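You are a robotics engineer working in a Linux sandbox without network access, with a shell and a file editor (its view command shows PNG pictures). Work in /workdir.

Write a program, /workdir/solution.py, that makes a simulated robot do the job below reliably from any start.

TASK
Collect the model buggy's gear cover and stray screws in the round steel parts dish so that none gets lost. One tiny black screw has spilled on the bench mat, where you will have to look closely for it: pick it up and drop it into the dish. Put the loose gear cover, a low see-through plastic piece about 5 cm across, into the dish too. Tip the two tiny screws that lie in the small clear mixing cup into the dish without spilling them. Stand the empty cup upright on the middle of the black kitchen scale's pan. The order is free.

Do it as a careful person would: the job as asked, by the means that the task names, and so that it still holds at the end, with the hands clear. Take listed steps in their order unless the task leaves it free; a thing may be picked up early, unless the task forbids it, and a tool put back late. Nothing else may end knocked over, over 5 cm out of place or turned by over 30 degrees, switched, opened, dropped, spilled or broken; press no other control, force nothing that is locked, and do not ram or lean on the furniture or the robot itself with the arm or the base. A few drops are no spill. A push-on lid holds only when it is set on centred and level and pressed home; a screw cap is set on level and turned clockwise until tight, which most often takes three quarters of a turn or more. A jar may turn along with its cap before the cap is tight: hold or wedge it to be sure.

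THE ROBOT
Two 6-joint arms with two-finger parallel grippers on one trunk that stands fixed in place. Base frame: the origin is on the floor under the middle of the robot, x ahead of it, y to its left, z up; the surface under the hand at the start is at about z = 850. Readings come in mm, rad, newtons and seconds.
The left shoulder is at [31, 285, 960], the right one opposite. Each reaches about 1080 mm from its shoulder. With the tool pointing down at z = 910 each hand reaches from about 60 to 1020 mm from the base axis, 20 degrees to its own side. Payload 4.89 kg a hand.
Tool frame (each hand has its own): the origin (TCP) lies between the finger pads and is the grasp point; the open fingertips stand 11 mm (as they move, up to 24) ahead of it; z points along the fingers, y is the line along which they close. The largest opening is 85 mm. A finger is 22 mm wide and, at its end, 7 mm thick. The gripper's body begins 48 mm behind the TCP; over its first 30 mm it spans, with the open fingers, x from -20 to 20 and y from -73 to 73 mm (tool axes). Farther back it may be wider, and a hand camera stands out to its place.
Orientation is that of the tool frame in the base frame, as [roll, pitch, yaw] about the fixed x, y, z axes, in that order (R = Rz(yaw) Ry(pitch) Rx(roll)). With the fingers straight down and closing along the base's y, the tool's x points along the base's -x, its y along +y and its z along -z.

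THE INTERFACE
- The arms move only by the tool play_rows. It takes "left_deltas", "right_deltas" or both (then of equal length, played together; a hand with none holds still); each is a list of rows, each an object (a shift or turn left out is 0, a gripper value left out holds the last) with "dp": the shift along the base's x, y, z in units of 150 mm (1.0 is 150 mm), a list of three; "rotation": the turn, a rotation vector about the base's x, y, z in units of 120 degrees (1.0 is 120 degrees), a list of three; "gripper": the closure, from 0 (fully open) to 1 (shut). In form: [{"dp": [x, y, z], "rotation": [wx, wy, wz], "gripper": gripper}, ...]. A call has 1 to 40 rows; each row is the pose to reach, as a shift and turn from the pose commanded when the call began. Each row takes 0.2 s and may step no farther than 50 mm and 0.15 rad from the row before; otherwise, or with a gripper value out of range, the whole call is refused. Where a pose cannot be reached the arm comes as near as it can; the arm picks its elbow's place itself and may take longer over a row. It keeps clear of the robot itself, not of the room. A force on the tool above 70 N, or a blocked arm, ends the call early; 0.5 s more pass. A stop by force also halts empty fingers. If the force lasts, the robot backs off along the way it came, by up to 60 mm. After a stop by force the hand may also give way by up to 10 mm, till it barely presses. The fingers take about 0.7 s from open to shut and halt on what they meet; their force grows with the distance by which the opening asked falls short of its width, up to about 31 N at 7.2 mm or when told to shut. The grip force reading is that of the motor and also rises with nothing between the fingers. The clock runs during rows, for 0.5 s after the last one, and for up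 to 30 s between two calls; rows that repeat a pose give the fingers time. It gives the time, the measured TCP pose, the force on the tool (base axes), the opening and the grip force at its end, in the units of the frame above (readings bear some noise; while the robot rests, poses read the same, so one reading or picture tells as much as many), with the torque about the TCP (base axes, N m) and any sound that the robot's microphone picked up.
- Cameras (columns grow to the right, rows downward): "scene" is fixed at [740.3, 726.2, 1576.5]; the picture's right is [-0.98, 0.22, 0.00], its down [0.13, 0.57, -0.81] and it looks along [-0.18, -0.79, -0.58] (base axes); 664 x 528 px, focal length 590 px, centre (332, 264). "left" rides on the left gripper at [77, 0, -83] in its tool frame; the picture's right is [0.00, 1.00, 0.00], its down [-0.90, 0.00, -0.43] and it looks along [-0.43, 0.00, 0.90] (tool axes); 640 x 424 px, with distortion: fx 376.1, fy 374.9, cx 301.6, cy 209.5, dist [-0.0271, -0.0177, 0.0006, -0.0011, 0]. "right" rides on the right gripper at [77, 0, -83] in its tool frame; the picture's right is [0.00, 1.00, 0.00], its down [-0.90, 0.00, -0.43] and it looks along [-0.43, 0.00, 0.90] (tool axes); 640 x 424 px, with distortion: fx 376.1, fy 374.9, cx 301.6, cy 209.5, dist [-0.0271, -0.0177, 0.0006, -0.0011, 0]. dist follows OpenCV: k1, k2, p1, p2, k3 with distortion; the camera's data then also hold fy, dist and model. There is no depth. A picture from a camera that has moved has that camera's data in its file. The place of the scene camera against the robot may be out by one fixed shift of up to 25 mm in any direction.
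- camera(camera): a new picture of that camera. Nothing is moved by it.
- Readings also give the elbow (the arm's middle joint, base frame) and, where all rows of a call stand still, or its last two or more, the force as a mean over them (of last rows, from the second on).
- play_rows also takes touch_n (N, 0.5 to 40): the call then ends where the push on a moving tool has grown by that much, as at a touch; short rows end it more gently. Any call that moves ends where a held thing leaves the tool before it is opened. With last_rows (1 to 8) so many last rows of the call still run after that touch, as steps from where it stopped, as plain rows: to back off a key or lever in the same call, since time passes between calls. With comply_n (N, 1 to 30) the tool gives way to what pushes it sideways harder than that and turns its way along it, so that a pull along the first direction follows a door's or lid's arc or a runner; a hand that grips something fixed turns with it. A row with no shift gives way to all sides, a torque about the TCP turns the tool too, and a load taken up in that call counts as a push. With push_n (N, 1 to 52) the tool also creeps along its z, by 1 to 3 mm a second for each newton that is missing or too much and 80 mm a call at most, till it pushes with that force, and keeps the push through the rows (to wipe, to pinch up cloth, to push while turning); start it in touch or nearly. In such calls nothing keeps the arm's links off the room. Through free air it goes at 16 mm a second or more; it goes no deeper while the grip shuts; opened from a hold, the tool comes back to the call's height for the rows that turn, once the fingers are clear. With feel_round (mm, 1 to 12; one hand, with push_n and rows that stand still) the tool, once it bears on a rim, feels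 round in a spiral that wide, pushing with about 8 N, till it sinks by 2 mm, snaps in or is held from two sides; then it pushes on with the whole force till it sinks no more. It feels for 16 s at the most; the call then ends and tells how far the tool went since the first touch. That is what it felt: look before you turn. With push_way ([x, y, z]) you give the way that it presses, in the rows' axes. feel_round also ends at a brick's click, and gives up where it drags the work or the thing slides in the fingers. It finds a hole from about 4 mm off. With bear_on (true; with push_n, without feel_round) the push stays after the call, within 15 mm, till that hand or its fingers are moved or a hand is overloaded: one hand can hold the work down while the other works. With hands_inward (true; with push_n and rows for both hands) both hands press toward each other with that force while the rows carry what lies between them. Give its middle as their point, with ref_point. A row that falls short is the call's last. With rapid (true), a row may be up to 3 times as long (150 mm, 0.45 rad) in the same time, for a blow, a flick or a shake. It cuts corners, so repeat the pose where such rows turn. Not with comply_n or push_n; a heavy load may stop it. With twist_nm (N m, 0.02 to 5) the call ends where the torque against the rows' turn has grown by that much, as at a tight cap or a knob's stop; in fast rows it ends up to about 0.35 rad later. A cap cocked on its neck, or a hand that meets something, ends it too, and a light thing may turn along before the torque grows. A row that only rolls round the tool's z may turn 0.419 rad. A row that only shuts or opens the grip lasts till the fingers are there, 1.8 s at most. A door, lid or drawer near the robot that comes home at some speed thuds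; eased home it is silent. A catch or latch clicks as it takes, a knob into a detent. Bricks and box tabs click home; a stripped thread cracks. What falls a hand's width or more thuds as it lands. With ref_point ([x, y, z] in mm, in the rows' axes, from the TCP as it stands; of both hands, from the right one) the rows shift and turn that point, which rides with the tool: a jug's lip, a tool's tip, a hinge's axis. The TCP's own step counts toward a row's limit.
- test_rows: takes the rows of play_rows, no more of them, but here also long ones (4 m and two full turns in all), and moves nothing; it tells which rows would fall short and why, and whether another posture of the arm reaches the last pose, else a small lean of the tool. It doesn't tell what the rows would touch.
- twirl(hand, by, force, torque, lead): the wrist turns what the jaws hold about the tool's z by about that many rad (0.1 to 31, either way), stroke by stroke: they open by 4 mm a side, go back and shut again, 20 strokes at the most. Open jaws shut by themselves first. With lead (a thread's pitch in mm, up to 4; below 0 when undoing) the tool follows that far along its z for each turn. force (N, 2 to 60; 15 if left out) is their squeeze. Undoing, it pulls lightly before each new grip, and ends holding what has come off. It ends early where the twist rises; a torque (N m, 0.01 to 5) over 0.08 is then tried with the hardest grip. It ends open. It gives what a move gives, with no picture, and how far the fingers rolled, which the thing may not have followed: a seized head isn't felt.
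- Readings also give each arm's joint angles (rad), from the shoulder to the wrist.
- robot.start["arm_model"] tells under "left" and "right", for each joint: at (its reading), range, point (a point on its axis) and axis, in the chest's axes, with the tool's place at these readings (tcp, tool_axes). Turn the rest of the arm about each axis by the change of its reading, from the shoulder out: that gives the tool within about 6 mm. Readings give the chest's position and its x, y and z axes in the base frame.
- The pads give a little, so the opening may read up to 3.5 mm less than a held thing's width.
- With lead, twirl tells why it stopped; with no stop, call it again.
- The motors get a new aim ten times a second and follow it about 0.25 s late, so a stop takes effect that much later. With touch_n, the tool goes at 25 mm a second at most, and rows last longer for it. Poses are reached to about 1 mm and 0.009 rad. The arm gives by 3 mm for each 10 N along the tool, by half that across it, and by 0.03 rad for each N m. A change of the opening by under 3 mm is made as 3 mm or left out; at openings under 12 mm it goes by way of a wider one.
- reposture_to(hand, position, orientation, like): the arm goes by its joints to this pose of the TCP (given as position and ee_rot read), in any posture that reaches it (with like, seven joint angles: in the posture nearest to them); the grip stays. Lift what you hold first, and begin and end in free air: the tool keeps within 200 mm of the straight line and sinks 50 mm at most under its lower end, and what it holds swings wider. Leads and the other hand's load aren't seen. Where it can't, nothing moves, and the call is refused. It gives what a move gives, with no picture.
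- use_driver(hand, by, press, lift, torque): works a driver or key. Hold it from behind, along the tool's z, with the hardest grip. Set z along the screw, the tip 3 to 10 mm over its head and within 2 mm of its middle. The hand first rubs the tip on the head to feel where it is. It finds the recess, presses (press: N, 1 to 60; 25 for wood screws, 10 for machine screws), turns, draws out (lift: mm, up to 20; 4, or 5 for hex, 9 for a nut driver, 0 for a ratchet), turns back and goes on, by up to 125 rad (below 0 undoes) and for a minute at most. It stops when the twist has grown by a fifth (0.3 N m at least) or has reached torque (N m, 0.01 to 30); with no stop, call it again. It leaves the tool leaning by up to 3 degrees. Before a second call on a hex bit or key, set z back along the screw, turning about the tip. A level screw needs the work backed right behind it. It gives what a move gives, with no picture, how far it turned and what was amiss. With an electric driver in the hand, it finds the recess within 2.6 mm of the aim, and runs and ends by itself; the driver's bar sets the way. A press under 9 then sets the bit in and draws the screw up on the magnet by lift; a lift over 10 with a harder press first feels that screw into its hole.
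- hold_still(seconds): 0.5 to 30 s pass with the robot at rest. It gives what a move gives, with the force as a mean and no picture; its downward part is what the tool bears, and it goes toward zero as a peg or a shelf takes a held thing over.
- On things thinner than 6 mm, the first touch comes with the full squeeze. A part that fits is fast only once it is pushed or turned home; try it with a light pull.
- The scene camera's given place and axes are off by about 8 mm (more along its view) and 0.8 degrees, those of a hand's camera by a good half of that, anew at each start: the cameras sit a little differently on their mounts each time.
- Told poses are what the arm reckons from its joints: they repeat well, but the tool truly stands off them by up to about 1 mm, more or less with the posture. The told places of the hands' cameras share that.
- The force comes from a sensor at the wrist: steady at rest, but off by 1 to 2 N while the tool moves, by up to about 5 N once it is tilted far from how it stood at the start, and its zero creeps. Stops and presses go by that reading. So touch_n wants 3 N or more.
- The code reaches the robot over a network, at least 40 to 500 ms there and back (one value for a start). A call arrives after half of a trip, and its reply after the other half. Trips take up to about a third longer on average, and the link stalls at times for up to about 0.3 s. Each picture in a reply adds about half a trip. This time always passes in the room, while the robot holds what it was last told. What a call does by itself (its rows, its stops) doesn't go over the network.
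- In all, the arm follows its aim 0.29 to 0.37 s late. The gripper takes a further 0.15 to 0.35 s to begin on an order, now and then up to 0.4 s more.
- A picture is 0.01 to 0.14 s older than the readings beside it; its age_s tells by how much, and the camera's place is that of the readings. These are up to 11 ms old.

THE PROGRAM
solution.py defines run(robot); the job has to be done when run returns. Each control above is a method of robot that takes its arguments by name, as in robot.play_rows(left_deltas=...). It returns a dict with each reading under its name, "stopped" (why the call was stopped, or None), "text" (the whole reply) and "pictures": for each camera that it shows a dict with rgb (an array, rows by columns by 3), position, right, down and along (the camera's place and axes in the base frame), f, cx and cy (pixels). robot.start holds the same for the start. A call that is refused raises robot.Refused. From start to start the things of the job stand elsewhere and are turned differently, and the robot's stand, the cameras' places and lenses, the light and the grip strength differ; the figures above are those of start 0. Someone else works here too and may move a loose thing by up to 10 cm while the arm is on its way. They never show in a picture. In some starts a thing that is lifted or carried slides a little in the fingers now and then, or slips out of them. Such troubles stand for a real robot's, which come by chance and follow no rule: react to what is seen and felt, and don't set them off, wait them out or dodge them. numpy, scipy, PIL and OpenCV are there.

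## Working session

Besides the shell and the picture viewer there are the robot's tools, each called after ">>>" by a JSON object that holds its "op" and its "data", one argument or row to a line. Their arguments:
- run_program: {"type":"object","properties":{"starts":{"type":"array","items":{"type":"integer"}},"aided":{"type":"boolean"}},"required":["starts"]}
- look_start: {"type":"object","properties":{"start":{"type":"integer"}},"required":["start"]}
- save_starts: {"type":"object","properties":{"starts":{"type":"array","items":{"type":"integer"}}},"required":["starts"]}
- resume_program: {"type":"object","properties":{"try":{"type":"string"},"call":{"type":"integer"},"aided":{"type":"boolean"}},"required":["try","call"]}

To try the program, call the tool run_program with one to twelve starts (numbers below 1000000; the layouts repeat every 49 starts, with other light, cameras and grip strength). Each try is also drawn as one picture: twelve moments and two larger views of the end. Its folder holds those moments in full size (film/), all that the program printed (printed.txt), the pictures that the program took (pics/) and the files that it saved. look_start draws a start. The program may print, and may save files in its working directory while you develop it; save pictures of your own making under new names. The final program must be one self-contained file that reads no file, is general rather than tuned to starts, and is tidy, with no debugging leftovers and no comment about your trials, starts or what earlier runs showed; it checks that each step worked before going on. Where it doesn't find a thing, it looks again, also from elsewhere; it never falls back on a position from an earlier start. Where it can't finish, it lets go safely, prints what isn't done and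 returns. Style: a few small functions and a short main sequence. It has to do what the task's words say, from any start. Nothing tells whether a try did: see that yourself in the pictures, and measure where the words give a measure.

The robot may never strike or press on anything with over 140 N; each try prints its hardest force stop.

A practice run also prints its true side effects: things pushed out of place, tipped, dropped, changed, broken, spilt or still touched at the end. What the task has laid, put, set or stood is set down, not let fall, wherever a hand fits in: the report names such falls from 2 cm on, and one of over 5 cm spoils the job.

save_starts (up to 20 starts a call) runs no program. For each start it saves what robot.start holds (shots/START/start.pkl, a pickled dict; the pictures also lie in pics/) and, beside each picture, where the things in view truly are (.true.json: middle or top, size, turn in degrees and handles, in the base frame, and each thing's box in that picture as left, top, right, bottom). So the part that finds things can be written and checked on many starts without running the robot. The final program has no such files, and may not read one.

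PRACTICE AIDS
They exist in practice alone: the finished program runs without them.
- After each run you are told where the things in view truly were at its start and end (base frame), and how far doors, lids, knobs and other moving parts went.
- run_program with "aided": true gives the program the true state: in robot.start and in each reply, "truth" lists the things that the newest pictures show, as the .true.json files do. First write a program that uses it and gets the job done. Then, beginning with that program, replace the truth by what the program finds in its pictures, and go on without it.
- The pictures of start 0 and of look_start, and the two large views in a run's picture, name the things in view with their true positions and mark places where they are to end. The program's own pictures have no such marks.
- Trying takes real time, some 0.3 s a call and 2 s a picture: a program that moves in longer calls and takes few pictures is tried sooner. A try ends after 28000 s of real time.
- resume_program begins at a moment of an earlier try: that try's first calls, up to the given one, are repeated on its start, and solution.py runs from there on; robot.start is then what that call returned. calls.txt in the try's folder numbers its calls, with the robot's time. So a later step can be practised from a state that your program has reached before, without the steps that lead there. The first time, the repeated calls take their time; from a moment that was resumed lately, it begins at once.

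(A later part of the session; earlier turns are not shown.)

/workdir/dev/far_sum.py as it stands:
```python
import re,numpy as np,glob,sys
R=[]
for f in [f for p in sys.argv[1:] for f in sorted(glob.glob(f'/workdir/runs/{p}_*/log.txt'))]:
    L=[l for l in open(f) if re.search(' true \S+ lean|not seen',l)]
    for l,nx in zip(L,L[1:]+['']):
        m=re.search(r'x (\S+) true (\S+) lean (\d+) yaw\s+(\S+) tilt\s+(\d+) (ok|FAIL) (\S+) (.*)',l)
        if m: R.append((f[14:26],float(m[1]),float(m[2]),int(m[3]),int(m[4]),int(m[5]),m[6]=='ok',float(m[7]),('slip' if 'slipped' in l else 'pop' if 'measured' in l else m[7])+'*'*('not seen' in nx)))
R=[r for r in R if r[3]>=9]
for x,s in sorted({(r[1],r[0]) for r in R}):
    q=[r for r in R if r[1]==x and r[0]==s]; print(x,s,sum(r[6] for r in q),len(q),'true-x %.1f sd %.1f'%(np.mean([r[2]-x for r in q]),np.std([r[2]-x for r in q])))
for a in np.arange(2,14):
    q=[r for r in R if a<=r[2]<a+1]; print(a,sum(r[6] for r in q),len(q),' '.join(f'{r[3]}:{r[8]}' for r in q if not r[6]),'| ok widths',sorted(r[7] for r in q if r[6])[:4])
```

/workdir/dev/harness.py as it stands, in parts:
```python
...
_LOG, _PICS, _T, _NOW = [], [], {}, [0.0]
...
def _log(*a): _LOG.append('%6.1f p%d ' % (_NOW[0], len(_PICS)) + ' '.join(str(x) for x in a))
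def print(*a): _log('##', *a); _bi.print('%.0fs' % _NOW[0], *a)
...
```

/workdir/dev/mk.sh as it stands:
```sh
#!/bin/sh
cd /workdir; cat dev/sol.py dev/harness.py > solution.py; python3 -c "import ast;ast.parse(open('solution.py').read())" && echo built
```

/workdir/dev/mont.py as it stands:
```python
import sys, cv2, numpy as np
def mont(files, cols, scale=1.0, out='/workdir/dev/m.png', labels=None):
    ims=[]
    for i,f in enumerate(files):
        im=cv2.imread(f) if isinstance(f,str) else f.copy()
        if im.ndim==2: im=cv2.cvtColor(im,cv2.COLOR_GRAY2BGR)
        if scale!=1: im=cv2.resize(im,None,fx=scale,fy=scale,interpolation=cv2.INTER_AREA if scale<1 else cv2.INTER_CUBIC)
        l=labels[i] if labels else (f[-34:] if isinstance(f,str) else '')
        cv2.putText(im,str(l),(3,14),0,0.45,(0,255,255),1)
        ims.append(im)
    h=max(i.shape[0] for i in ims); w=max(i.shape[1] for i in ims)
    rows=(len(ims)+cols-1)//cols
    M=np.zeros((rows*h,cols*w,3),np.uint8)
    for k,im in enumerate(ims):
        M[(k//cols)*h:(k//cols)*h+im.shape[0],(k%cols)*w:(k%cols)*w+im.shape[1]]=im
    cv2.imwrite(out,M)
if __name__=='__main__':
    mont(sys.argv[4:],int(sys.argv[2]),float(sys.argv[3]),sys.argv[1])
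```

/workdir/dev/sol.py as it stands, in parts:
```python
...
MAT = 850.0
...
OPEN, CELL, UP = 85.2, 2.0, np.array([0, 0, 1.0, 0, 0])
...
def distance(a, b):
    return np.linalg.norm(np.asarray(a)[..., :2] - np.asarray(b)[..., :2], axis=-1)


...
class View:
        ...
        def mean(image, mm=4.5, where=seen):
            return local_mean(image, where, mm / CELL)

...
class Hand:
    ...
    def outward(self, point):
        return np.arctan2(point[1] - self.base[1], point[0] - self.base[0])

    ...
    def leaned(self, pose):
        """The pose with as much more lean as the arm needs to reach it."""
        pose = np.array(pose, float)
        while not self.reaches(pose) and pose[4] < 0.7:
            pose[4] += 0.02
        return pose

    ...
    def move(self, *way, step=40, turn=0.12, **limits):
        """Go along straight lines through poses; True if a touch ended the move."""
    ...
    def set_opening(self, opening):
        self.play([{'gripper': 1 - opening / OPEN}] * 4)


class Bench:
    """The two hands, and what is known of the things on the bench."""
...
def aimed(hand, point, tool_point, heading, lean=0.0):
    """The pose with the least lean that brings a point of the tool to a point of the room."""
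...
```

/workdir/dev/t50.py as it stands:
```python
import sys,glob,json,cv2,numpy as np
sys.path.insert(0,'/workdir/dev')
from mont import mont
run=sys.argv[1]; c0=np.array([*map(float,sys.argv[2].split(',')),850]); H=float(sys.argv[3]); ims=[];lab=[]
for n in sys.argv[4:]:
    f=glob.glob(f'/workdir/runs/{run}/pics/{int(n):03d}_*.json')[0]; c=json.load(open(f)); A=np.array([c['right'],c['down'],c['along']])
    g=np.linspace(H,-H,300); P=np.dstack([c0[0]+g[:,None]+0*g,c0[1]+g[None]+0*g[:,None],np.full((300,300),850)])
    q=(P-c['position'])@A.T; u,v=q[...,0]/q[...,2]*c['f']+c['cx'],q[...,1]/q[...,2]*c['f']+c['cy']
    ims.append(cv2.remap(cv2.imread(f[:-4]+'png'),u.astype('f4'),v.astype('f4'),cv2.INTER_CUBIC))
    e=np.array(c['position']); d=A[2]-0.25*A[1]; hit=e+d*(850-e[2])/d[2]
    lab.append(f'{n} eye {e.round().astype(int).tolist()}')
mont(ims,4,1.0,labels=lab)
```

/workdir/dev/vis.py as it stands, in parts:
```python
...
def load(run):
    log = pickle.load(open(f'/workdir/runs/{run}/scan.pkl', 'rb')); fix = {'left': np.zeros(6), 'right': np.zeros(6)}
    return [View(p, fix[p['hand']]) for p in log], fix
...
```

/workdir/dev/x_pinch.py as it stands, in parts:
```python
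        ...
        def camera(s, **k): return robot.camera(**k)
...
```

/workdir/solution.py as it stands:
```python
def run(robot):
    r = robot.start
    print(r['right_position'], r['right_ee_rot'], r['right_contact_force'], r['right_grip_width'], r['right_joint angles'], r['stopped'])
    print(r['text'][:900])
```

```bash
cd /workdir; cp dev/sol.py solution.py; python3 dev/t45.py; grep -l " true .* lean" runs/*/log.txt; python3 dev/far_sum.py $(grep -l " true .* lean" runs/*/log.txt | cut -c6-8 | sort -u)
```

```text
lean 0 1.5
  rel 0 4.5 4.9 4.5 4.4 4.4
  rel 15 0.0(11) 0.0(0) 0.0(0) 0.0(0) 0.0(0) 0.0(-1) 4.8 4.5 4.8 4.4
  rel 30 0.0(1) 4.4 4.8 4.8 0.0(4) 4.4 4.4 4.8 4.3 4.8 4.5 4.4 4.6 4.8 4.8 4.8 4.9 4.8 4.8 4.8
  rel 45 0.0(2) 6.1(474) 4.8 0.0(0)
  rel 60 5.7(73) 6.1(0) 0.0(1) 5.9(0)
  rel 75 5.1 5.3 5.3
lean 1.5 9
  rel 0 5.2 0.0(3)
  rel 15 0.0(1)
  rel 30 4.8 0.0(2) 4.9 4.4 4.8 0.0(3) 0.0(2)
  rel 45 0.0(5) 0.0(2) 6.1(42) 4.8
  rel 60 0.0(0) 0.0(3) 0.0(6) 0.0(0) 0.0(4) 0.0(0)
  rel 75 7.1(6) 4.4 0.0(-1) 0.0(1) 1.2(0) 4.8 4.5
lean 9 40
  rel 0 1.1(13) 4.8 1.1(2) 0.0(1) 5.1 4.8 5.2 5.2 1.7 5.2 1.7 4.4 0.0(25) 0.0(1) 0.0(3) 0.0(10) 0.0(6) 2.4 4.4 0.0(4) 0.8(4) 1.6 0.0(3) 0.0(3) 0.0(7) 0.0(3) 0.0(9) 0.0(2) 0.8(3) 0.0(0) 4.4 4.8 4.4 4.4 4.8 4.4 4.4 4.4 4.4 4.4 4.8 4.4 4.4 4.4 4.4 4.4 4.4 4.4 4.8 4.8 5.1
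  rel 15 0.0(3) 5.2 6.1(6) 0.0(51) 0.0(3) 6.1(37) 0.0(23) 4.8 0.0(2) 4.4 0.0(3) 0.0(6) 1.6 0.0(2) 1.5 0.0(3) 0.0(4) 0.0(2) 4.4 0.0(3) 0.0(3) 6.1(-1) 0.0(6) 2.0 4.8 4.8 4.8
  rel 30 6.1(12) 6.1(3) 4.8 0.0(6) 0.0(6) 0.0(21) 4.8 0.0(0) 1.6 0.0(3) 0.0(8) 0.0(4) 0.0(2) 1.6 5.2 0.0(2) 0.0(4) 4.4 0.0(6) 5.1 4.8 0.0(4)
  rel 45 0.0(3) 4.8 0.0(6) 4.8 0.0(3) 0.0(4) 0.0(2) 0.0(3) 0.0(5) 0.0(0) 0.0(1) 0.0(-1) 0.0(1) 0.0(3) 0.0(2) 4.8 0.0(2) 0.0(7) 0.0(1) 0.0(12)
  rel 60 1.5 0.0(8) 0.0(1) 0.0(5) 6.1(33) 5.2 4.8 5.2 0.0(39) 4.8 0.0(14) 4.4 0.0(17) 0.0(1) 1.1(98) 0.0(41) 4.8 0.0(0) 0.0(2) 0.0(5) 0.0(1) 0.0(3) 5.2 0.0(0) 1.5 4.8 0.0(9) 0.0(9) 5.2 0.0(1) 1.1(0) 0.0(1) 1.5
  rel 75 3.1 4.8 5.2 5.2 4.4 1.5 4.4 4.4 4.4 5.1 2.5 1.6 0.0(6) 0.0(5) 0.0(9) 0.0(4) 0.0(4) 0.0(1) 0.0(2) 0.0(1) 4.8 0.0(4) 0.0(1) 0.0(5) 0.0(7) 0.0(17) 0.0(1) 4.8 0.0(1) 1.2(2) 5.2 0.0(6) 5.1 5.1 5.1 5.1 5.1 1.5 4.8 0.0(7) 4.8 4.8 4.8 4.8 4.8 4.8
[(-130.0, 7.0, 4.8, 180, '017_start66', 353, 968.0), (-112.0, 11.0, 2.3, 180, '019_start106', 10, 852.0), (-32.0, 16.0, 0.0, 180, '019_start52', 34, 852.0), (177.0, 18.0, 4.4, 180, '019_start52', 14, 852.0), (81.0, 14.0, 0.0, 180, '019_start52', 2, 853.0), (98.0, 15.0, 0.0, 180, '019_start52', 3, 853.0), (75.0, 13.0, 2.5, 180, '019_start52', 9, 853.0), (73.0, 16.0, 0.0, 180, '019_start52', 4, 853.0), (114.0, 15.0, 0.0, 180, '019_start52', -1, 0), (-81.0, 16.0, 2.4, 180, '020_start150', 2, 853.0), (-108.0, 16.0, 2.4, 180, '020_start150', 8, 853.0), (-144.0, 14.0, 2.4, 180, '020_start150', 3, 852.0), (-75.0, 11.0, 0.0, 180, '020_start52', 2, 853.0), (-109.0, 13.0, 2.5, 180, '020_start52', 25, 853.0), (-119.0, 15.0, 2.5, 180, '020_start52', 1, 853.0), (-118.0, 14.0, 2.5, 180, '020_start52', 0, 853.0), (-152.0, 15.0, 2.5, 180, '020_start52', 5, 852.0), (33.0, 39.0, 2.5, 180, '020_start52',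 94, 853.0), (23.0, 14.0, 2.5, 180, '020_start52', 2, 853.0), (23.0, 15.0, 2.5, 180, '020_start52', 1, 853.0), (84.0, 15.0, 2.5, 180, '020_start52', 1, 853.0), (110.0, 14.0, 2.5, 180, '020_start52', 6, 852.0), (151.0, 18.0, 2.5, 180, '020_start52', 21, 852.0), (121.0, 13.0, 2.5, 180, '020_start52', 9, 852.0), (-35.0, 15.0, 4.4, 180, '022_start199', 70, 852.0), (143.0, 13.0, 4.8, 180, '022_start52', 2, 853.0), (173.0, 13.0, 2.5, 180, '022_start52', 0, 853.0), (145.0, 13.0, 2.5, 180, '022_start52', 23, 852.0)]
runs/019_start106/log.txt
runs/019_start52/log.txt
runs/020_start150/log.txt
runs/020_start52/log.txt
runs/022_start199/log.txt
runs/022_start52/log.txt
5.5 020_start150 2 16 true-x 0.3 sd 0.6
5.5 020_start52/ 4 16 true-x 0.6 sd 0.8
7.0 020_start150 5 16 true-x 0.3 sd 0.7
7.0 020_start52/ 6 17 true-x 0.8 sd 1.0
8.5 020_start150 5 16 true-x 0.3 sd 0.7
8.5 020_start52/ 8 17 true-x 0.3 sd 0.4
9.0 022_start199 2 31 true-x -0.7 sd 0.7
9.0 022_start52/ 1 21 true-x 0.2 sd 0.7
9.6 019_start106 7 9 true-x -1.1 sd 0.7
9.6 019_start52/ 7 14 true-x 0.7 sd 0.8
10.6 019_start106 6 10 true-x -1.1 sd 1.1
10.6 019_start52/ 6 14 true-x 1.4 sd 0.8
11.6 019_start106 5 10 true-x -0.5 sd 0.8
11.6 019_start52/ 3 12 true-x 0.8 sd 0.6
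2 0 0  | ok widths []
3 0 0  | ok widths []
4 0 3 13:0.0 13:0.0 14:0.0 | ok widths []
5 3 12 13:0.0 14:0.0 13:0.0 14:0.0 14:0.0 13:0.0 11:0.0 20:0.0 13:0.0 | ok widths [2.4, 2.5, 2.5]
6 4 25 18:0.0 17:0.0 16:0.0 19:0.0 18:0.0 18:0.0 18:0.0 18:0.0 16:0.0 13:0.8 13:0.0 16:0.0 14:0.0 16:0.0 16:0.0 16:0.0 18:0.8 13:0.0 20:0.0 14:0.0 17:0.0 | ok widths [1.6, 2.4, 2.5, 4.8]
7 9 28 14:0.0 14:0.0 16:0.0 17:0.0 13:0.0 17:0.0 17:0.0 9:4.8 13:4.4 13:4.4 13:4.4 13:4.4 13:4.4 13:4.4 13:4.4 13:4.4 13:4.4 13:4.8 12:2.5 | ok widths [1.5, 1.6, 2.4, 2.5]
8 20 57 10:0.0 13:0.0 18:0.0 19:0.0 19:0.0 21:0.0 24:0.0 16:slip 14:0.0 17:0.0 14:0.0 16:0.0 17:slip* 14:0.0 16:0.0 18:slip* 18:0.0 16:0.0 17:0.0 12:5.2 13:0.0 13:0.0 13:4.4 13:4.4 13:4.4 13:4.8 13:4.8 13:4.4 13:4.4 13:4.4 13:4.4 12:1.1 13:0.0 15:0.0 16:4.4 12:4.4 12:slip | ok widths [1.5, 1.6, 1.6, 2.5]
9 12 41 12:pop 12:0.0 14:pop 16:0.0 17:0.0 17:0.0 18:0.0 18:0.0 14:0.0 16:0.0 17:0.0 18:0.0 13:pop 13:slip 13:1.2 13:5.2 14:slip 25:0.0 28:0.0* 29:slip 13:5.1 13:5.1 13:4.8 14:slip* 16:4.8 17:4.8 17:4.8 17:4.8 10:0.0 | ok widths [1.6, 1.7, 2.0, 2.5]
10 8 20 11:0.0 12:0.0 12:slip 14:slip 14:0.0 18:0.0 17:0.0 17:slip 13:1.1 14:5.1 13:5.1 17:4.8 | ok widths [1.7, 2.5, 4.4, 4.4]
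11 7 15 12:0.0 10:slip 12:0.0* 14:slip 13:0.0 14:0.0* 14:0.0* 16:0.0 | ok widths [1.5, 2.3, 2.5, 4.4]
12 4 13 14:0.0 20:0.0 16:0.0* 14:0.0 16:0.0 16:0.0 17:0.0* 22:0.0* 14:0.0 | ok widths [4.4, 4.4, 4.4, 6.1]
13 0 5 16:0.0 17:0.0 17:0.0 13:0.0 14:0.0 | ok widths []/workdir/dev/far_sum.py:4: SyntaxWarning: invalid escape sequence '\S'
  L=[l for l in open(f) if re.search(' true \S+ lean|not seen',l)]
```

```bash
cd /workdir; python3 - <<'E'
import glob,json,numpy as np
for f in sorted(glob.glob('runs/027_start34/pics/*.json')):
    n=int(f.split('/')[-1][:3])
    if 'scene' in f or not 200<n<620: continue
    c=json.load(open(f)); e=np.array(c['position']); 
    A=np.array([c['right'],c['down'],c['along']])
    # tool-frame aim direction (-sin .25,0,cos .25) in camera axes
    d=np.array([-np.sin(.25),0,np.cos(.25)]); q=np.array([0,np.dot(d,[-.9,0,-.43]),np.dot(d,[-.43,0,.9])])@A
    hit=e+q*(850-e[2])/q[2]
    if abs(e[2]-1213)>4 and abs(e[2]-1153)>2: print(f[-14:-5],e.round(),hit[:2].round())
E
```

```text
213_right [ 815. -215. 1165.] [ 939. -182.]
216_right [ 842. -245. 1130.] [ 942. -183.]
/247_left [ 775.  171. 1203.] [893. 107.]
273_right [ 774. -173. 1203.] [ 892. -107.]
292_right [ 830. -213. 1127.] [ 940. -183.]
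296_right [ 839. -246. 1130.] [ 940. -182.]
311_right [ 832. -212. 1126.] [ 943. -183.]
/324_left [ 775.  171. 1203.] [895. 105.]
350_right [ 774. -173. 1203.] [ 892. -107.]
368_right [ 829. -208. 1129.] [ 936. -179.]
372_right [ 846.  -81. 1008.] [923. -47.]
375_right [ 821.  -44. 1011.] [892.  -7.]
379_right [ 820.  -42. 1011.] [892.  -7.]
383_right [ 828. -209. 1128.] [ 935. -181.]
387_right [ 731. -170. 1024.] [ 772. -155.]
398_right [ 442. -166. 1024.] [ 480. -141.]
/402_left [ 724.  349. 1044.] [772. 344.]
407_right [ 470.  298. 1020.] [499. 350.]
/411_left [ 832.  112. 1050.] [917.  79.]
416_right [ 458.  303. 1019.] [487. 356.]
/421_left [ 876.  395. 1023.] [926. 394.]
426_right [ 638. -354. 1024.] [ 683. -350.]
/430_left [ 831.   71. 1012.] [901.  40.]
/434_left [919.  54. 956.] [1053.   -3.]
455_right [ 828. -209. 1128.] [ 936. -180.]
459_right [ 845.  -81. 1008.] [924. -47.]
462_right [ 820.  -44. 1011.] [891.  -8.]
465_right [841. -56. 980.] [890. -10.]
469_right [ 821.  -42. 1010.] [892.  -6.]
473_right [ 829. -208. 1128.] [ 936. -181.]
477_right [ 733. -170. 1024.] [ 774. -155.]
488_right [ 442. -166. 1024.] [ 480. -142.]
/492_left [ 724.  349. 1044.] [772. 344.]
496_right [ 470.  298. 1019.] [500. 351.]
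/500_left [ 832.  112. 1050.] [916.  79.]
506_right [ 459.  302. 1018.] [487. 355.]
/510_left [ 875.  396. 1022.] [926. 394.]
515_right [ 639. -355. 1024.] [ 683. -350.]
/520_left [ 831.   72. 1012.] [901.  40.]
/523_left [920.  54. 956.] [1052.   -2.]
543_right [ 829. -209. 1129.] [ 936. -179.]
548_right [ 846.  -81. 1009.] [923. -47.]
551_right [ 820.  -44. 1010.] [892.  -8.]
554_right [ 820.  -43. 1011.] [892.  -7.]
558_right [ 829. -210. 1128.] [ 936. -179.]
562_right [ 732. -170. 1024.] [ 774. -155.]
573_right [ 443. -167. 1024.] [ 479. -142.]
/577_left [ 723.  350. 1043.] [772. 344.]
581_right [ 469.  298. 1020.] [500. 350.]
/586_left [ 833.  113. 1051.] [916.  80.]
591_right [ 459.  304. 1019.] [487. 356.]
/595_left [ 876.  395. 1023.] [926. 393.]
600_right [ 639. -356. 1025.] [ 684. -350.]
/605_left [ 831.   72. 1012.] [901.  40.]
/608_left [919.  54. 956.] [1053.   -3.]
```

```bash
cd /workdir; python3 dev/t50.py 027_start34 938,-182 70 140 154 213 216 292 296 311 368
```

```text
(no output)
```

View /workdir/dev/m.png

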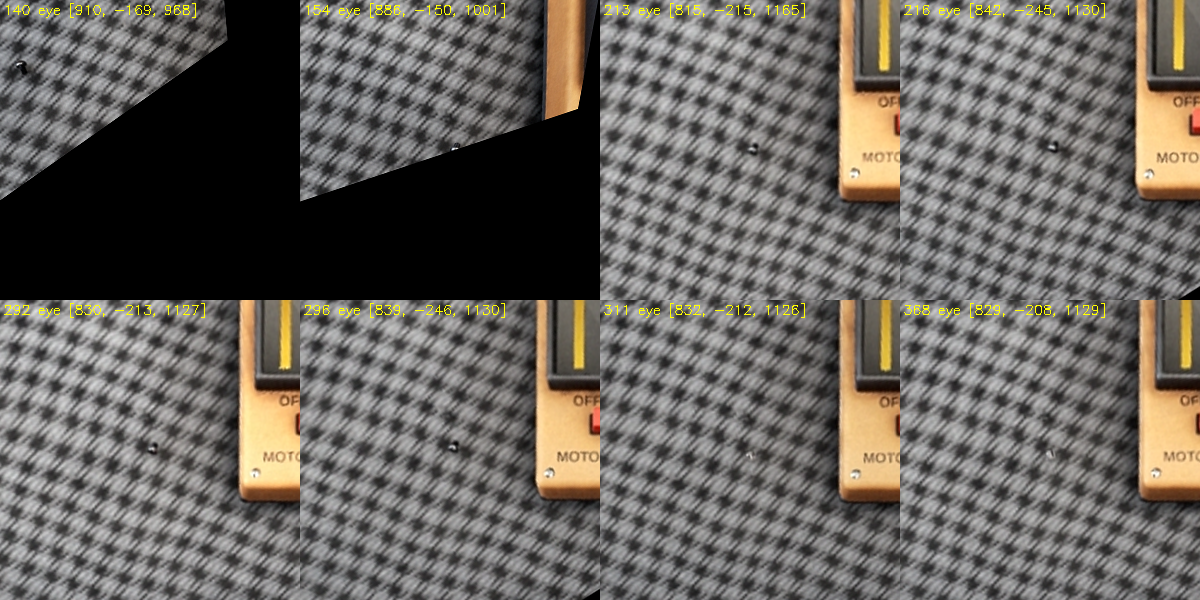

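```bash
cd /workdir; cat > solution.py <<'E'
def run(robot):
    r = robot.start
    print(r['right_position'], r['right_ee_rot'])
    r = robot.camera(camera='right')
    print([t for t in r['truth'] if 'screw' in t['name']])
E
python3 dev/t50.py 027_start34 938,-182 15 296 311 368 383 455
```

```text
(no output)
```

View /workdir/dev/m.png

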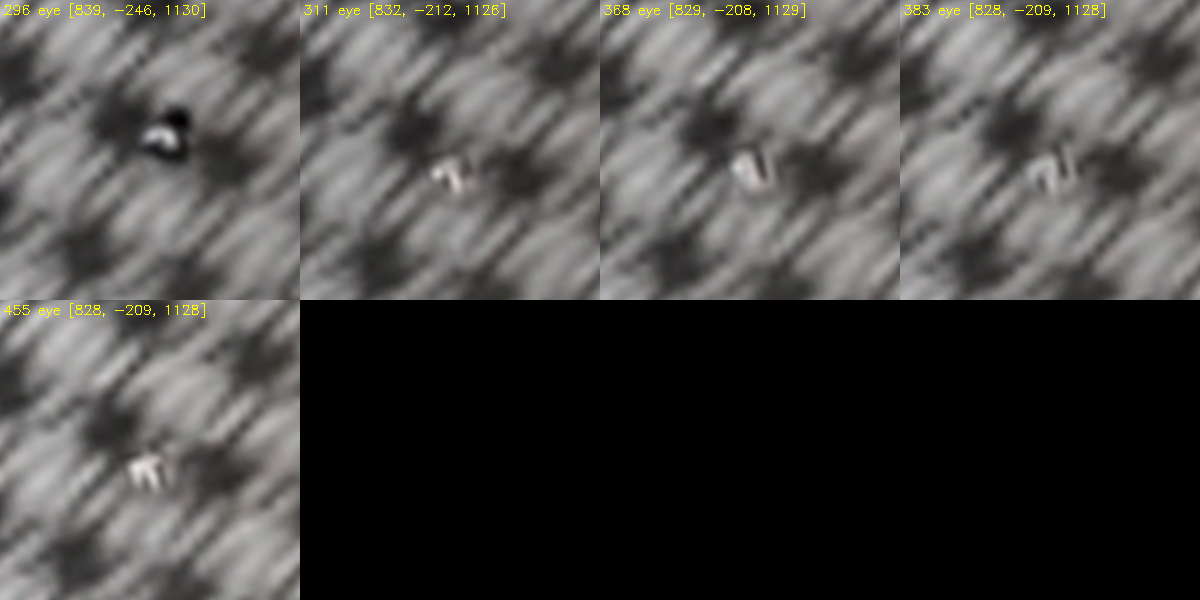

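>>> {"op": "resume_program", "data": {
  "try": "027_start34",
  "call": 275,
  "aided": true
}}

```text
start 34: the program ran to its end; ended at 497 s after 1 calls; force stops 1, the hardest at 70 N; side effects: none; picture: runs/030_start34/film.png
truly, at the start (base frame, mm): steel parts dish middle [580.0, -423.0, 871.0], turned -138.0 degrees; clear gear cover middle [796.0, 30.0, 858.0], turned -39.0 degrees; mixing cup middle [548.0, 60.0, 878.0], turned -131.0 degrees; kitchen scale pan top [608.0, 190.0, 868.0], turned -90.0 degrees; kitchen scale tare button middle [504.0, 135.0, 869.0], slid to -0.0 (shut 0.0, open 2.0); kitchen scale middle [590.0, 190.0, 859.0], turned -90.0 degrees; front suspension arm middle [786.0, 214.0, 875.0], turned to -0.1 degrees (shut -2.0, open 11.0); front suspension arm middle [788.0, 137.0, 875.0], turned to -0.1 degrees (shut -2.0, open 11.0); ribbed front wheel middle [788.0, 248.0, 877.0], turned -3.0 degrees; steering knuckle middle [790.0, 109.0, 877.0], turned to -0.0 degrees (shut -25.0, open 25.0); ribbed front wheel middle [790.0, 100.0, 877.0], turned 0.0 degrees; steering bellcrank middle [814.0, 186.0, 872.0], turned to -0.0 degrees (shut -25.0, open 25.0); steering bellcrank middle [815.0, 166.0, 872.0], turned to -0.0 degrees (shut -25.0, open 25.0); drag link middle [829.0, 157.0, 879.0], slid to -0.0 (shut -6.0, open 6.0); battery pack middle [760.0, -310.0, 858.0], turned -102.0 degrees; servo horn middle [839.0, 165.0, 873.0], turned to -0.0 degrees (shut -30.0, open 30.0)
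truly, at the end (base frame, mm): motor screw middle [937.0, -179.0, 853.0], turned -98.0 degrees; steel parts dish middle [580.0, -423.0, 871.0], turned -138.0 degrees; clear gear cover middle [796.0, 30.0, 858.0], turned -39.0 degrees; mixing cup middle [548.0, 60.0, 878.0], turned -131.0 degrees; run-in stand switch middle [941.0, -248.0, 880.0], slid to 0.0 (shut 0.0, open 8.0); run-in voltage dial middle [944.0, -299.0, 884.0], turned to 0.0 degrees (shut 0.0, open 90.0); brushed motor middle [840.0, -220.0, 866.0], turned -90.0 degrees; brushed motor middle [855.0, -275.0, 866.0], turned -90.0 degrees; motor run-in stand middle [970.0, -295.0, 871.0], turned -90.0 degrees; cross wrench middle [865.0, -79.0, 854.0], turned -104.0 degrees; body clip middle [970.0, -60.0, 850.0], turned 165.0 degrees; body clip middle [985.0, -54.0, 850.0], turned 169.0 degrees; battery pack middle [830.0, -350.0, 858.0], turned -82.0 degrees; pinion gear middle [892.0, -6.0, 854.0], turned 110.0 degrees; battery pack middle [760.0, -310.0, 858.0], turned -102.0 degrees; hex driver middle [1172.0, -85.0, 922.0], turned -90.0 degrees
truly, parts that move: kitchen scale tare button slides from 0 (shut) to 2 (open) mm: -0 at the start, -0 to -0 on the way, -0 at the end; front suspension arm turns from -2 (shut) to 11 (open) degrees: -0.1 at the start, -0.1 to -0.1 on the way, -0.1 at the end; front suspension arm turns from -2 (shut) to 11 (open) degrees: -0.1 at the start, -0.1 to -0.1 on the way, -0.1 at the end; steering knuckle turns from -25 (shut) to 25 (open) degrees: -0 at the start, -0 to -0 on the way, -0 at the end; steering bellcrank turns from -25 (shut) to 25 (open) degrees: -0 at the start, -0 to -0 on the way, -0 at the end; steering bellcrank turns from -25 (shut) to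 25 (open) degrees: -0 at the start, -0 to -0 on the way, -0 at the end; drag link slides from -6 (shut) to 6 (open) mm: -0 at the start, -0 to -0 on the way, -0 at the end; servo horn turns from -30 (shut) to 30 (open) degrees: -0 at the start, -0 to -0 on the way, -0 at the end
[918.1, -188.0, 1055.9] [-3.135, 0.143, -2.874]
[{'name': 'motor screw', 'centre': [937.0, -179.0, 853.0], 'size': [4.0, 4.0, 5.0], 'yaw': -98.0, 'tilt': 180, 'foot_top_z': [850.0, 855.0]}]
```

```bash
cd /workdir; cat > dev/x_pinch.py <<'E'

def _exp(robot):
    rng = np.random.default_rng(int(abs(robot.start['left_position'][0]) * 10 + abs(robot.start['right_position'][2]) * 10))
    bench = Bench(robot); left, hand = bench.hands
    left.move(np.array([260, 540, 1200, 0, 0.]))
    pan = np.array(_T['kitchen scale pan']['top'][:2] if 'top' in _T['kitchen scale pan'] else _T['kitchen scale pan']['centre'][:2])
    home = spot = pan + [315, -235]
    def above(p, h, heading): return aimed(hand, np.r_[p[:2], MAT + h], np.array([9, 0, 24.3]), heading)
    hand.move(hand.leaned([800, -120, 1100, 0.3, 0])); hand.set_opening(18)
    def see(p):
        for h, d in ((60, (-25, 0)), (130, (-25, 0)), (130, (-25, 110)), (130, (-25, -110)), (130, (-120, 0))):
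            hand.move(above(p + d, h, hand.outward(p))); robot.camera(camera='right')
            t = [t for t in robot.last['truth'] if t['name'] == 'motor screw']
            if t: return t[0]
    t = see(spot); n = 0
    while t is not None and n < N_TRIALS:
        n += 1
        c = np.array(t['centre'][:2]); far = distance(c, home) > 22
        if distance(c, home) > 110 or t['centre'][2] > 854: break
        f = FACTORS(rng)
        heading = hand.outward(c) + rng.uniform(-.7, .7)
        if t['tilt'] < 120 and rng.random() < f.get('align', 0):
            heading = hand.outward(c) + np.clip(np.arctan(np.tan(np.radians(t['yaw']) - hand.outward(c))), -.9, .9) + rng.normal(0, .12)
        pose = aimed(hand, np.r_[c + rng.normal(0, .4, 2), MAT + 1], np.array([f['x'], 0, 24.3]), heading)
        res = dict(f, lean=round(np.degrees(pose[4])), rel=round((t['yaw'] - np.degrees(pose[3]) + 180) % 360 - 180), tilt=t['tilt'], far=bool(far), ok=False, w=None, fz=None)
        try:
            hand.move(hand.leaned(pose + 40 * UP)); hand.move(pose + 5 * UP, step=10)
            hand.move(pose - 6 * UP, step=1.5, touch_n=3)
            hand.move(hand.pose - f['press'] * UP, step=2) if f['press'] else None
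            res['f0'] = robot.last['right_contact_force'][2]
            hand.set_opening(f['tight']); res['w'] = hand.opening; res['fz'] = robot.last['right_contact_force'][2]
            hand.move(hand.leaned(hand.pose + (6 + f['press']) * UP), step=1.5); res['w2'] = hand.opening
            if hand.opening > f['tight'] + 0.6:
                hand.move(hand.leaned(hand.pose + 50 * UP), hand.leaned(hand.pose + [-60, 0, 50, .4, 0]))
                if hand.opening > f['tight'] + 0.6:
                    res['ok'] = True
                    p = above(home, 5, hand.outward(home) + rng.uniform(-1.1, 1.1))
                    hand.move(hand.leaned(p + 30 * UP), p, step=20); c = home
        except Mishap as m:
            res['why'] = str(m)[:90]
        with suppress(Mishap): hand.set_opening(18)
        with suppress(Mishap): hand.move(hand.leaned(hand.pose + 50 * UP))
        t = see(c)
        res['moved'] = None if t is None else round(float(distance(t['centre'], c)))
        _log('TRIAL', res)
    _bi.print(n, 'trials')
_run = _exp
N_TRIALS = 36
def FACTORS(rng): return dict(x=9, press=float(rng.choice([0.8, 3, 5])), tight=float(rng.choice([0, 3])))
E
sh dev/mk.sh; cat dev/x_pinch.py >> solution.py; python3 - <<'E'
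import json
print([t for t in json.load(open('/workdir/shots/0/pics/'+[f for f in __import__('os').listdir('/workdir/shots/0/pics') if 'scene.true' in f][0])) ][:0])
E
grep -h -o '"name": "kitchen scale pan"[^}]*' shots/0/pics/*scene*true.json | head -2; ls shots | tr '\n' ' '; python3 -c "
import json,glob
for f in glob.glob('/workdir/shots/0/pics/*scene*true.json'):
    j=json.load(open(f)); print(str(j)[:1500])"
```

```text
built
[]
"name": "kitchen scale pan", "top": [508.0, 190.0, 868.0], "size": [146.0, 140.0], "yaw": -90.0
0 1 10 11 12 13 14 15 16 17 18 19 2 3 4 5 6 7 8 9 {'time_s': 0.0, 'things': [{'name': 'steel parts dish', 'centre': [593.0, -108.0, 871.0], 'size': [150.0, 146.0, 42.0], 'yaw': -27.0, 'tilt': 0, 'foot_top_z': [850.0, 892.0], 'box': [280, 280, 362, 340]}, {'name': 'clear gear cover', 'centre': [957.0, -35.0, 858.0], 'size': [54.0, 46.0, 17.0], 'yaw': -21.0, 'tilt': 0, 'foot_top_z': [850.0, 867.0], 'box': [99, 370, 134, 391]}, {'name': 'mixing cup', 'centre': [410.0, 52.0, 878.0], 'size': [46.0, 45.0, 55.0], 'yaw': 170.0, 'tilt': 0, 'foot_top_z': [850.0, 905.0], 'box': [434, 332, 463, 373]}, {'name': 'kitchen scale pan', 'top': [508.0, 190.0, 868.0], 'size': [146.0, 140.0], 'yaw': -90.0}, {'name': 'kitchen scale tare button', 'centre': [404.0, 135.0, 869.0], 'handles': [[404.0, 135.0, 871.0]], 'moves': 'slides', 'axis': [0.0, 0.0, -1.0], 'now': -0.0, 'shut_open': [0.0, 2.0], 'box': [464, 388, 475, 397]}, {'name': 'kitchen scale', 'centre': [490.0, 190.0, 859.0], 'size': [170.0, 220.0, 18.0], 'yaw': -90.0, 'tilt': 0, 'foot_top_z': [850.0, 868.0], 'box': [347, 379, 521, 494]}]}
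```

>>> {"op": "run_program", "data": {
  "starts": [34,35,23,25],
  "aided": true
}}

```text
start 34: the program ran to its end; ended at 722 s after 437 calls; force stops 0; side effects: none; picture: runs/031_start34/film.png
truly, at the start (base frame, mm): steel parts dish middle [580.0, -423.0, 871.0], turned -138.0 degrees; clear gear cover middle [796.0, 30.0, 858.0], turned -39.0 degrees; mixing cup middle [548.0, 60.0, 878.0], turned -131.0 degrees; kitchen scale pan top [608.0, 190.0, 868.0], turned -90.0 degrees; kitchen scale tare button middle [504.0, 135.0, 869.0], slid to -0.0 (shut 0.0, open 2.0); kitchen scale middle [590.0, 190.0, 859.0], turned -90.0 degrees; front suspension arm middle [786.0, 214.0, 875.0], turned to -0.1 degrees (shut -2.0, open 11.0); front suspension arm middle [788.0, 137.0, 875.0], turned to -0.1 degrees (shut -2.0, open 11.0); ribbed front wheel middle [788.0, 248.0, 877.0], turned -3.0 degrees; steering knuckle middle [790.0, 109.0, 877.0], turned to -0.0 degrees (shut -25.0, open 25.0); ribbed front wheel middle [790.0, 100.0, 877.0], turned 0.0 degrees; steering bellcrank middle [814.0, 186.0, 872.0], turned to -0.0 degrees (shut -25.0, open 25.0); steering bellcrank middle [815.0, 166.0, 872.0], turned to -0.0 degrees (shut -25.0, open 25.0); drag link middle [829.0, 157.0, 879.0], slid to -0.0 (shut -6.0, open 6.0); battery pack middle [760.0, -310.0, 858.0], turned -102.0 degrees; servo horn middle [839.0, 165.0, 873.0], turned to -0.0 degrees (shut -30.0, open 30.0)
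truly, at the end (base frame, mm): motor screw middle [925.0, -46.0, 853.0], turned -63.0 degrees; steel parts dish middle [580.0, -423.0, 871.0], turned -138.0 degrees; clear gear cover middle [796.0, 30.0, 858.0], turned -39.0 degrees; mixing cup middle [548.0, 60.0, 878.0], turned -131.0 degrees; kitchen scale pan top [608.0, 190.0, 868.0], turned -90.0 degrees; pinion gear middle [892.0, -6.0, 854.0], turned 110.0 degrees; cross wrench middle [864.0, -78.0, 854.0], turned -103.0 degrees; body clip middle [970.0, -60.0, 850.0], turned 165.0 degrees; antenna tube middle [907.0, 61.0, 852.0], turned -111.0 degrees; spiked rear wheel middle [967.0, 105.0, 880.0], turned 0.0 degrees; ribbed front wheel middle [790.0, 100.0, 877.0], turned 0.0 degrees; rear suspension arm middle [959.0, 133.0, 878.0], turned to -0.0 degrees (shut -2.0, open 11.0); brushed motor middle [840.0, -220.0, 866.0], turned -90.0 degrees; steering knuckle middle [790.0, 109.0, 877.0], turned to -0.0 degrees (shut -25.0, open 25.0); run-in stand switch middle [941.0, -248.0, 880.0], slid to 0.0 (shut 0.0, open 8.0); drag link middle [829.0, 157.0, 879.0], slid to -0.0 (shut -6.0, open 6.0)
truly, parts that move: kitchen scale tare button slides from 0 (shut) to 2 (open) mm: -0 at the start, -0 to -0 on the way, -0 at the end; front suspension arm turns from -2 (shut) to 11 (open) degrees: -0.1 at the start, -0.1 to -0.1 on the way, -0.1 at the end; front suspension arm turns from -2 (shut) to 11 (open) degrees: -0.1 at the start, -0.1 to -0.1 on the way, -0.1 at the end; steering knuckle turns from -25 (shut) to 25 (open) degrees: -0 at the start, -0 to -0 on the way, -0 at the end; steering bellcrank turns from -25 (shut) to 25 (open) degrees: -0 at the start, -0 to -0 on the way, -0 at the end;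 steering bellcrank turns from -25 (shut) to 25 (open) degrees: -0 at the start, -0 to -0 on the way, -0 at the end; drag link slides from -6 (shut) to 6 (open) mm: -0 at the start, -0 to -0 on the way, -0 at the end; servo horn turns from -30 (shut) to 30 (open) degrees: -0 at the start, -0 to -0 on the way, -0 at the end
36 trials
end 722s 0 pics

start 35: the program ran to its end; ended at 786 s after 435 calls; force stops 0; side effects: none; picture: runs/031_start35/film.png
truly, at the start (base frame, mm): steel parts dish middle [570.0, -373.0, 871.0], turned -101.0 degrees; clear gear cover middle [999.0, -181.0, 858.0], turned -151.0 degrees; mixing cup middle [489.0, -134.0, 878.0], turned 154.0 degrees; kitchen scale pan top [608.0, 140.0, 868.0], turned -90.0 degrees; kitchen scale tare button middle [504.0, 85.0, 869.0], slid to -0.0 (shut 0.0, open 2.0); battery pack middle [760.0, -360.0, 858.0], turned -102.0 degrees; battery pack middle [765.0, -430.0, 858.0], turned -10.0 degrees
truly, at the end (base frame, mm): motor screw middle [924.0, -97.0, 852.0], turned 129.0 degrees; steel parts dish middle [570.0, -373.0, 871.0], turned -101.0 degrees; clear gear cover middle [999.0, -181.0, 858.0], turned -151.0 degrees; mixing cup middle [489.0, -134.0, 878.0], turned 154.0 degrees; kitchen scale pan top [608.0, 140.0, 868.0], turned -90.0 degrees; pinion gear middle [892.0, -56.0, 854.0], turned 110.0 degrees; cross wrench middle [865.0, -129.0, 854.0], turned -104.0 degrees; body clip middle [970.0, -110.0, 850.0], turned 165.0 degrees; antenna tube middle [907.0, 12.0, 852.0], turned -111.0 degrees; spiked rear wheel middle [967.0, 55.0, 880.0], turned 0.0 degrees; ribbed front wheel middle [790.0, 50.0, 877.0], turned 0.0 degrees; rear suspension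 arm middle [959.0, 83.0, 878.0], turned to -0.0 degrees (shut -2.0, open 11.0); steering knuckle middle [790.0, 60.0, 877.0], turned to -0.0 degrees (shut -25.0, open 25.0); brushed motor middle [840.0, -270.0, 866.0], turned -90.0 degrees; body clip middle [895.0, 108.0, 888.0], turned 92.0 degrees; tie rod middle [805.0, 82.0, 877.0], slid to -0.0 (shut -7.0, open 7.0)
truly, parts that move: kitchen scale tare button slides from 0 (shut) to 2 (open) mm: -0 at the start, -0 to -0 on the way, -0 at the end; steering knuckle turns from -25 (shut) to 25 (open) degrees: -0 at the start, -0 to -0 on the way, -0 at the end; tie rod slides from -7 (shut) to 7 (open) mm: -0 at the start, -0 to -0 on the way, -0 at the end; front suspension arm turns from -2 (shut) to 11 (open) degrees: -0.1 at the start, -0.1 to -0.1 on the way, -0.1 at the end; run-in stand switch slides from 0 (shut) to 8 (open) mm: 0 at the start, 0 to 0 on the way, 0 at the end; drag link slides from -6 (shut) to 6 (open) mm: -0 at the start, -0 to -0 on the way, -0 at the end; rear suspension arm turns from -2 (shut) to 11 (open) degrees: -0 at the start, -0 to -0 on the way, -0 at the end; battery strap turns from 0 (shut) to 115 (open) degrees: -0 at the start, -0 to -0 on the way, -0 at the end
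36 trials
end 785s 0 pics

start 23: the program ran to its end; ended at 739 s after 445 calls; force stops 0; side effects: none; picture: runs/031_start23/film.png
truly, at the start (base frame, mm): steel parts dish middle [533.0, -215.0, 871.0], turned -22.0 degrees; clear gear cover middle [777.0, 47.0, 858.0], turned 63.0 degrees; mixing cup middle [653.0, -54.0, 878.0], turned -24.0 degrees; kitchen scale pan top [608.0, 240.0, 868.0], turned -90.0 degrees; kitchen scale tare button middle [504.0, 185.0, 869.0], slid to -0.0 (shut 0.0, open 2.0); battery pack middle [760.0, -260.0, 858.0], turned -102.0 degrees; battery pack middle [765.0, -330.0, 858.0], turned -10.0 degrees
truly, at the end (base frame, mm): motor screw middle [931.0, 3.0, 853.0], turned 130.0 degrees; steel parts dish middle [533.0, -215.0, 871.0], turned -22.0 degrees; clear gear cover middle [777.0, 47.0, 858.0], turned 63.0 degrees; mixing cup middle [653.0, -54.0, 878.0], turned -24.0 degrees; kitchen scale pan top [608.0, 240.0, 868.0], turned -90.0 degrees; pinion gear middle [892.0, 44.0, 854.0], turned 110.0 degrees; cross wrench middle [865.0, -29.0, 854.0], turned -104.0 degrees; body clip middle [970.0, -10.0, 850.0], turned 165.0 degrees; body clip middle [985.0, -4.0, 850.0], turned 169.0 degrees; antenna tube middle [907.0, 111.0, 852.0], turned -111.0 degrees; wheel nut middle [967.0, 147.0, 880.0], turned 0.0 degrees; spiked rear wheel middle [967.0, 155.0, 880.0], turned 0.0 degrees; rear suspension arm middle [959.0, 183.0, 878.0], turned to -0.0 degrees (shut -2.0, open 11.0); ribbed front wheel middle [790.0, 150.0, 877.0], turned 0.0 degrees; brushed motor middle [840.0, -170.0, 866.0], turned -90.0 degrees; steering knuckle middle [790.0, 159.0, 877.0], turned to -0.0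 degrees (shut -25.0, open 25.0)
truly, parts that move: kitchen scale tare button slides from 0 (shut) to 2 (open) mm: -0 at the start, -0 to -0 on the way, -0 at the end; run-in stand switch slides from 0 (shut) to 8 (open) mm: 0 at the start, 0 to 0 on the way, 0 at the end; run-in voltage dial turns from 0 (shut) to 90 (open) degrees: 0 at the start, 0 to 0 on the way, 0 at the end; steering knuckle turns from -25 (shut) to 25 (open) degrees: -0 at the start, -0 to -0 on the way, -0 at the end; rear suspension arm turns from -2 (shut) to 11 (open) degrees: -0 at the start, -0 to -0 on the way, -0 at the end; tie rod slides from -7 (shut) to 7 (open) mm: -0 at the start, -0 to -0 on the way, -0 at the end; drag link slides from -6 (shut) to 6 (open) mm: -0 at the start, -0 to -0 on the way, -0 at the end; front suspension arm turns from -2 (shut) to 11 (open) degrees: -0.1 at the start, -0.1 to -0.1 on the way, -0.1 at the end
36 trials
end 738s 0 pics

start 25: the program ran to its end; ended at 960 s after 467 calls; force stops 0; side effects: none; picture: runs/031_start25/film.png
truly, at the start (base frame, mm): steel parts dish middle [527.0, -226.0, 871.0], turned 168.0 degrees; clear gear cover middle [968.0, -163.0, 858.0], turned -145.0 degrees; mixing cup middle [663.0, 37.0, 878.0], turned 64.0 degrees; kitchen scale pan top [608.0, 190.0, 868.0], turned -90.0 degrees; kitchen scale tare button middle [504.0, 135.0, 869.0], slid to -0.0 (shut 0.0, open 2.0); kitchen scale middle [590.0, 190.0, 859.0], turned -90.0 degrees
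truly, at the end (base frame, mm): motor screw middle [926.0, -41.0, 852.0], turned 94.0 degrees; steel parts dish middle [527.0, -226.0, 871.0], turned 168.0 degrees; clear gear cover middle [968.0, -163.0, 858.0], turned -145.0 degrees; mixing cup middle [663.0, 37.0, 878.0], turned 64.0 degrees; kitchen scale pan top [608.0, 190.0, 868.0], turned -90.0 degrees; pinion gear middle [892.0, -6.0, 854.0], turned 110.0 degrees; cross wrench middle [865.0, -79.0, 854.0], turned -104.0 degrees; body clip middle [970.0, -60.0, 850.0], turned 165.0 degrees; antenna tube middle [907.0, 62.0, 852.0], turned -111.0 degrees; spiked rear wheel middle [967.0, 105.0, 880.0], turned 0.0 degrees; ribbed front wheel middle [790.0, 100.0, 877.0], turned 0.0 degrees; rear suspension arm middle [959.0, 133.0, 878.0], turned to -0.0 degrees (shut -2.0, open 11.0); brushed motor middle [840.0, -220.0, 866.0], turned -90.0 degrees; run-in stand switch middle [942.0, -248.0, 880.0], slid to 0.0 (shut 0.0, open 8.0); front suspension arm middle [788.0, 137.0, 875.0], turned to -0.1 degrees (shut -2.0, open 11.0); servo horn middle [839.0, 165.0, 873.0], turned to -0.0 degrees (shut -30.0, open 30.0)
truly, parts that move: kitchen scale tare button slides from 0 (shut) to 2 (open) mm: -0 at the start, -0 to -0 on the way, -0 at the end; run-in stand switch slides from 0 (shut) to 8 (open) mm: 0 at the start, 0 to 0 on the way, 0 at the end; run-in voltage dial turns from 0 (shut) to 90 (open) degrees: 0 at the start, 0 to 0 on the way, 0 at the end; tie rod slides from -7 (shut) to 7 (open) mm: -0 at the start, -0 to -0 on the way, -0 at the end; rear suspension arm turns from -2 (shut) to 11 (open) degrees: -0 at the start, -0 to -0 on the way, -0 at the end; drag link slides from -6 (shut) to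 6 (open) mm: -0 at the start, -0 to -0 on the way, -0 at the end; front suspension arm turns from -2 (shut) to 11 (open) degrees: -0.1 at the start, -0.1 to -0.1 on the way, -0.1 at the end; servo horn turns from -30 (shut) to 30 (open) degrees: -0 at the start, -0 to -0 on the way, -0 at the end
36 trials
end 959s 0 pics
```

```bash
cd /workdir; cat > dev/p_sum.py <<'E'
import glob,sys,re,numpy as np
R=[]
for p in sys.argv[2:]:
    for f in sorted(glob.glob(f'/workdir/runs/{p}_*/log.txt')):
        for l in open(f):
            if 'TRIAL' in l: r=eval(l.split('TRIAL')[1]); r['run']=f[14:26]; R.append(r)
keys=sys.argv[1].split(',')
def fmt(r):
    a=abs(r['rel']); 
    return f"{'S' if r['tilt']>120 else a}/{r['lean']}:{r['w']}"+('' if r['ok'] else f"({r['moved']}{'!' if 'why' in r else ''})")
for k in sorted({tuple(r[x] for x in keys) for r in R}):
    q=[r for r in R if tuple(r[x] for x in keys)==k]; L=[r for r in q if r['tilt']<120]; S=[r for r in q if r['tilt']>=120]
    print(dict(zip(keys,k)),'lying',sum(r['ok'] for r in L),'/',len(L),'standing',sum(r['ok'] for r in S),'/',len(S),'f0 %.1f'%np.mean([r.get('f0',0) for r in q]))
    print('   ok  ',' '.join(fmt(r) for r in sorted(q,key=lambda r:(r['tilt']>120,abs(r['rel']))) if r['ok']))
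    print('   fail',' '.join(fmt(r) for r in sorted(q,key=lambda r:(r['tilt']>120,abs(r['rel']))) if not r['ok']))
from collections import Counter
print(Counter(r['why'][:70] for r in R if 'why' in r))
E
python3 dev/p_sum.py press,tight 031
```

```text
{'press': 0.8, 'tight': 0.0} lying 10 / 14 standing 3 / 3 f0 2.3
   ok   8/10:4.8 13/10:4.8 15/10:4.8 72/9:4.8 94/10:4.8 97/7:4.3 101/11:4.4 104/10:4.4 114/11:1.6 164/10:4.8 S/14:2.5 S/6:4.8 S/6:4.3
   fail 39/6:0.0(2!) 61/5:0.0(1!) 75/15:4.8(2!) 106/9:0.0(1!)
{'press': 0.8, 'tight': 3.0} lying 11 / 18 standing 0 / 9 f0 2.4
   ok   0/10:5.1 8/9:4.4 37/5:4.3 50/14:4.4 59/14:4.8 64/15:4.8 83/7:4.3 84/17:4.8 118/6:4.8 151/6:5.2 161/17:4.8
   fail 34/12:0.0(2!) 63/10:None(5!) 82/9:1.3(2) 101/14:4.0(1!) 129/15:0.8(5!) 146/9:1.4(1) 158/17:1.5(5) S/15:2.5(7) S/6:2.4(1) S/6:2.4(1) S/10:2.4(0) S/5:2.4(1) S/15:2.5(1) S/11:2.4(0) S/5:2.4(7) S/5:2.8(1)
{'press': 3.0, 'tight': 0.0} lying 14 / 19 standing 6 / 6 f0 8.3
   ok   1/11:4.5 4/11:4.4 18/10:4.8 23/11:1.6 44/6:4.8 60/6:4.8 65/9:4.5 82/9:4.8 99/17:1.5 106/9:5.8 119/18:1.5 134/10:1.7 156/10:4.4 168/5:5.2 S/8:4.5 S/17:2.4 S/14:3.6 S/6:4.3 S/5:2.4 S/6:4.3
   fail 48/17:4.4(0!) 118/11:6.1(2!) 136/11:6.1(1!) 136/10:0.0(1!) 141/10:5.4(1!)
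{'press': 3.0, 'tight': 3.0} lying 15 / 26 standing 1 / 6 f0 8.8
   ok   23/11:4.8 73/1:5.1 74/10:5.1 77/6:5.2 92/9:5.1 96/6:4.8 97/11:4.8 111/14:4.8 118/9:4.8 128/17:4.4 140/11:4.5 149/14:4.4 150/10:5.1 157/10:6.1 175/17:4.4 S/6:4.1
   fail 2/10:0.0(1!) 55/11:4.8(4!) 55/6:5.6(2!) 111/14:0.0(4!) 121/10:0.0(1!) 127/15:4.4(4!) 129/9:4.8(5!) 142/15:1.1(2!) 143/11:0.0(1!) 163/9:1.6(4) 178/18:4.0(2!) S/14:2.5(1) S/5:2.4(1) S/5:2.4(7) S/10:2.4(2) S/5:3.2(1)
{'press': 5.0, 'tight': 0.0} lying 1 / 20 standing 0 / 1 f0 1.4
   ok   3/14:4.4
   fail 2/9:None(0!) 9/5:None(0!) 24/12:None(0!) 28/6:None(0!) 37/11:None(0!) 40/11:None(0!) 45/15:None(0!) 53/10:None(0!) 70/11:None(0!) 71/11:None(0!) 72/10:None(0!) 75/10:None(0!) 83/15:None(0!) 96/6:None(0!) 98/11:None(0!) 103/10:None(0!) 104/15:None(0!) 156/11:None(0!) 180/10:None(0!) S/15:None(0!)
{'press': 5.0, 'tight': 3.0} lying 0 / 20 standing 0 / 2 f0 0.0
   ok   
   fail 26/5:None(0!) 30/1:None(0!) 36/15:None(0!) 47/6:None(0!) 52/10:None(0!) 54/10:None(0!) 60/14:None(0!) 72/16:None(0!) 87/6:None(0!) 87/6:None(0!) 93/1:None(0!) 102/14:None(0!) 107/11:None(0!) 129/10:None(0!) 140/8:None(0!) 148/10:None(0!) 165/15:None(0!) 169/15:None(0!) 174/10:None(0!) 178/5:None(0!) S/17:None(0!) S/6:None(0!)
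Counter({'the arm cannot reach its place': 42, 'stopped in row 6 (right hand): the held thing left the tool; the comma': 12, 'stopped in row 7 (right hand): the held thing left the tool; the comma': 7, 'stopped in row 5 (right hand): the held thing left the tool; the comma': 3, 'stopped in row 3 (right hand): the held thing left the tool; the comma': 2, 'stopped in row 4 (right hand): the held thing left the tool; the comma': 1})
```

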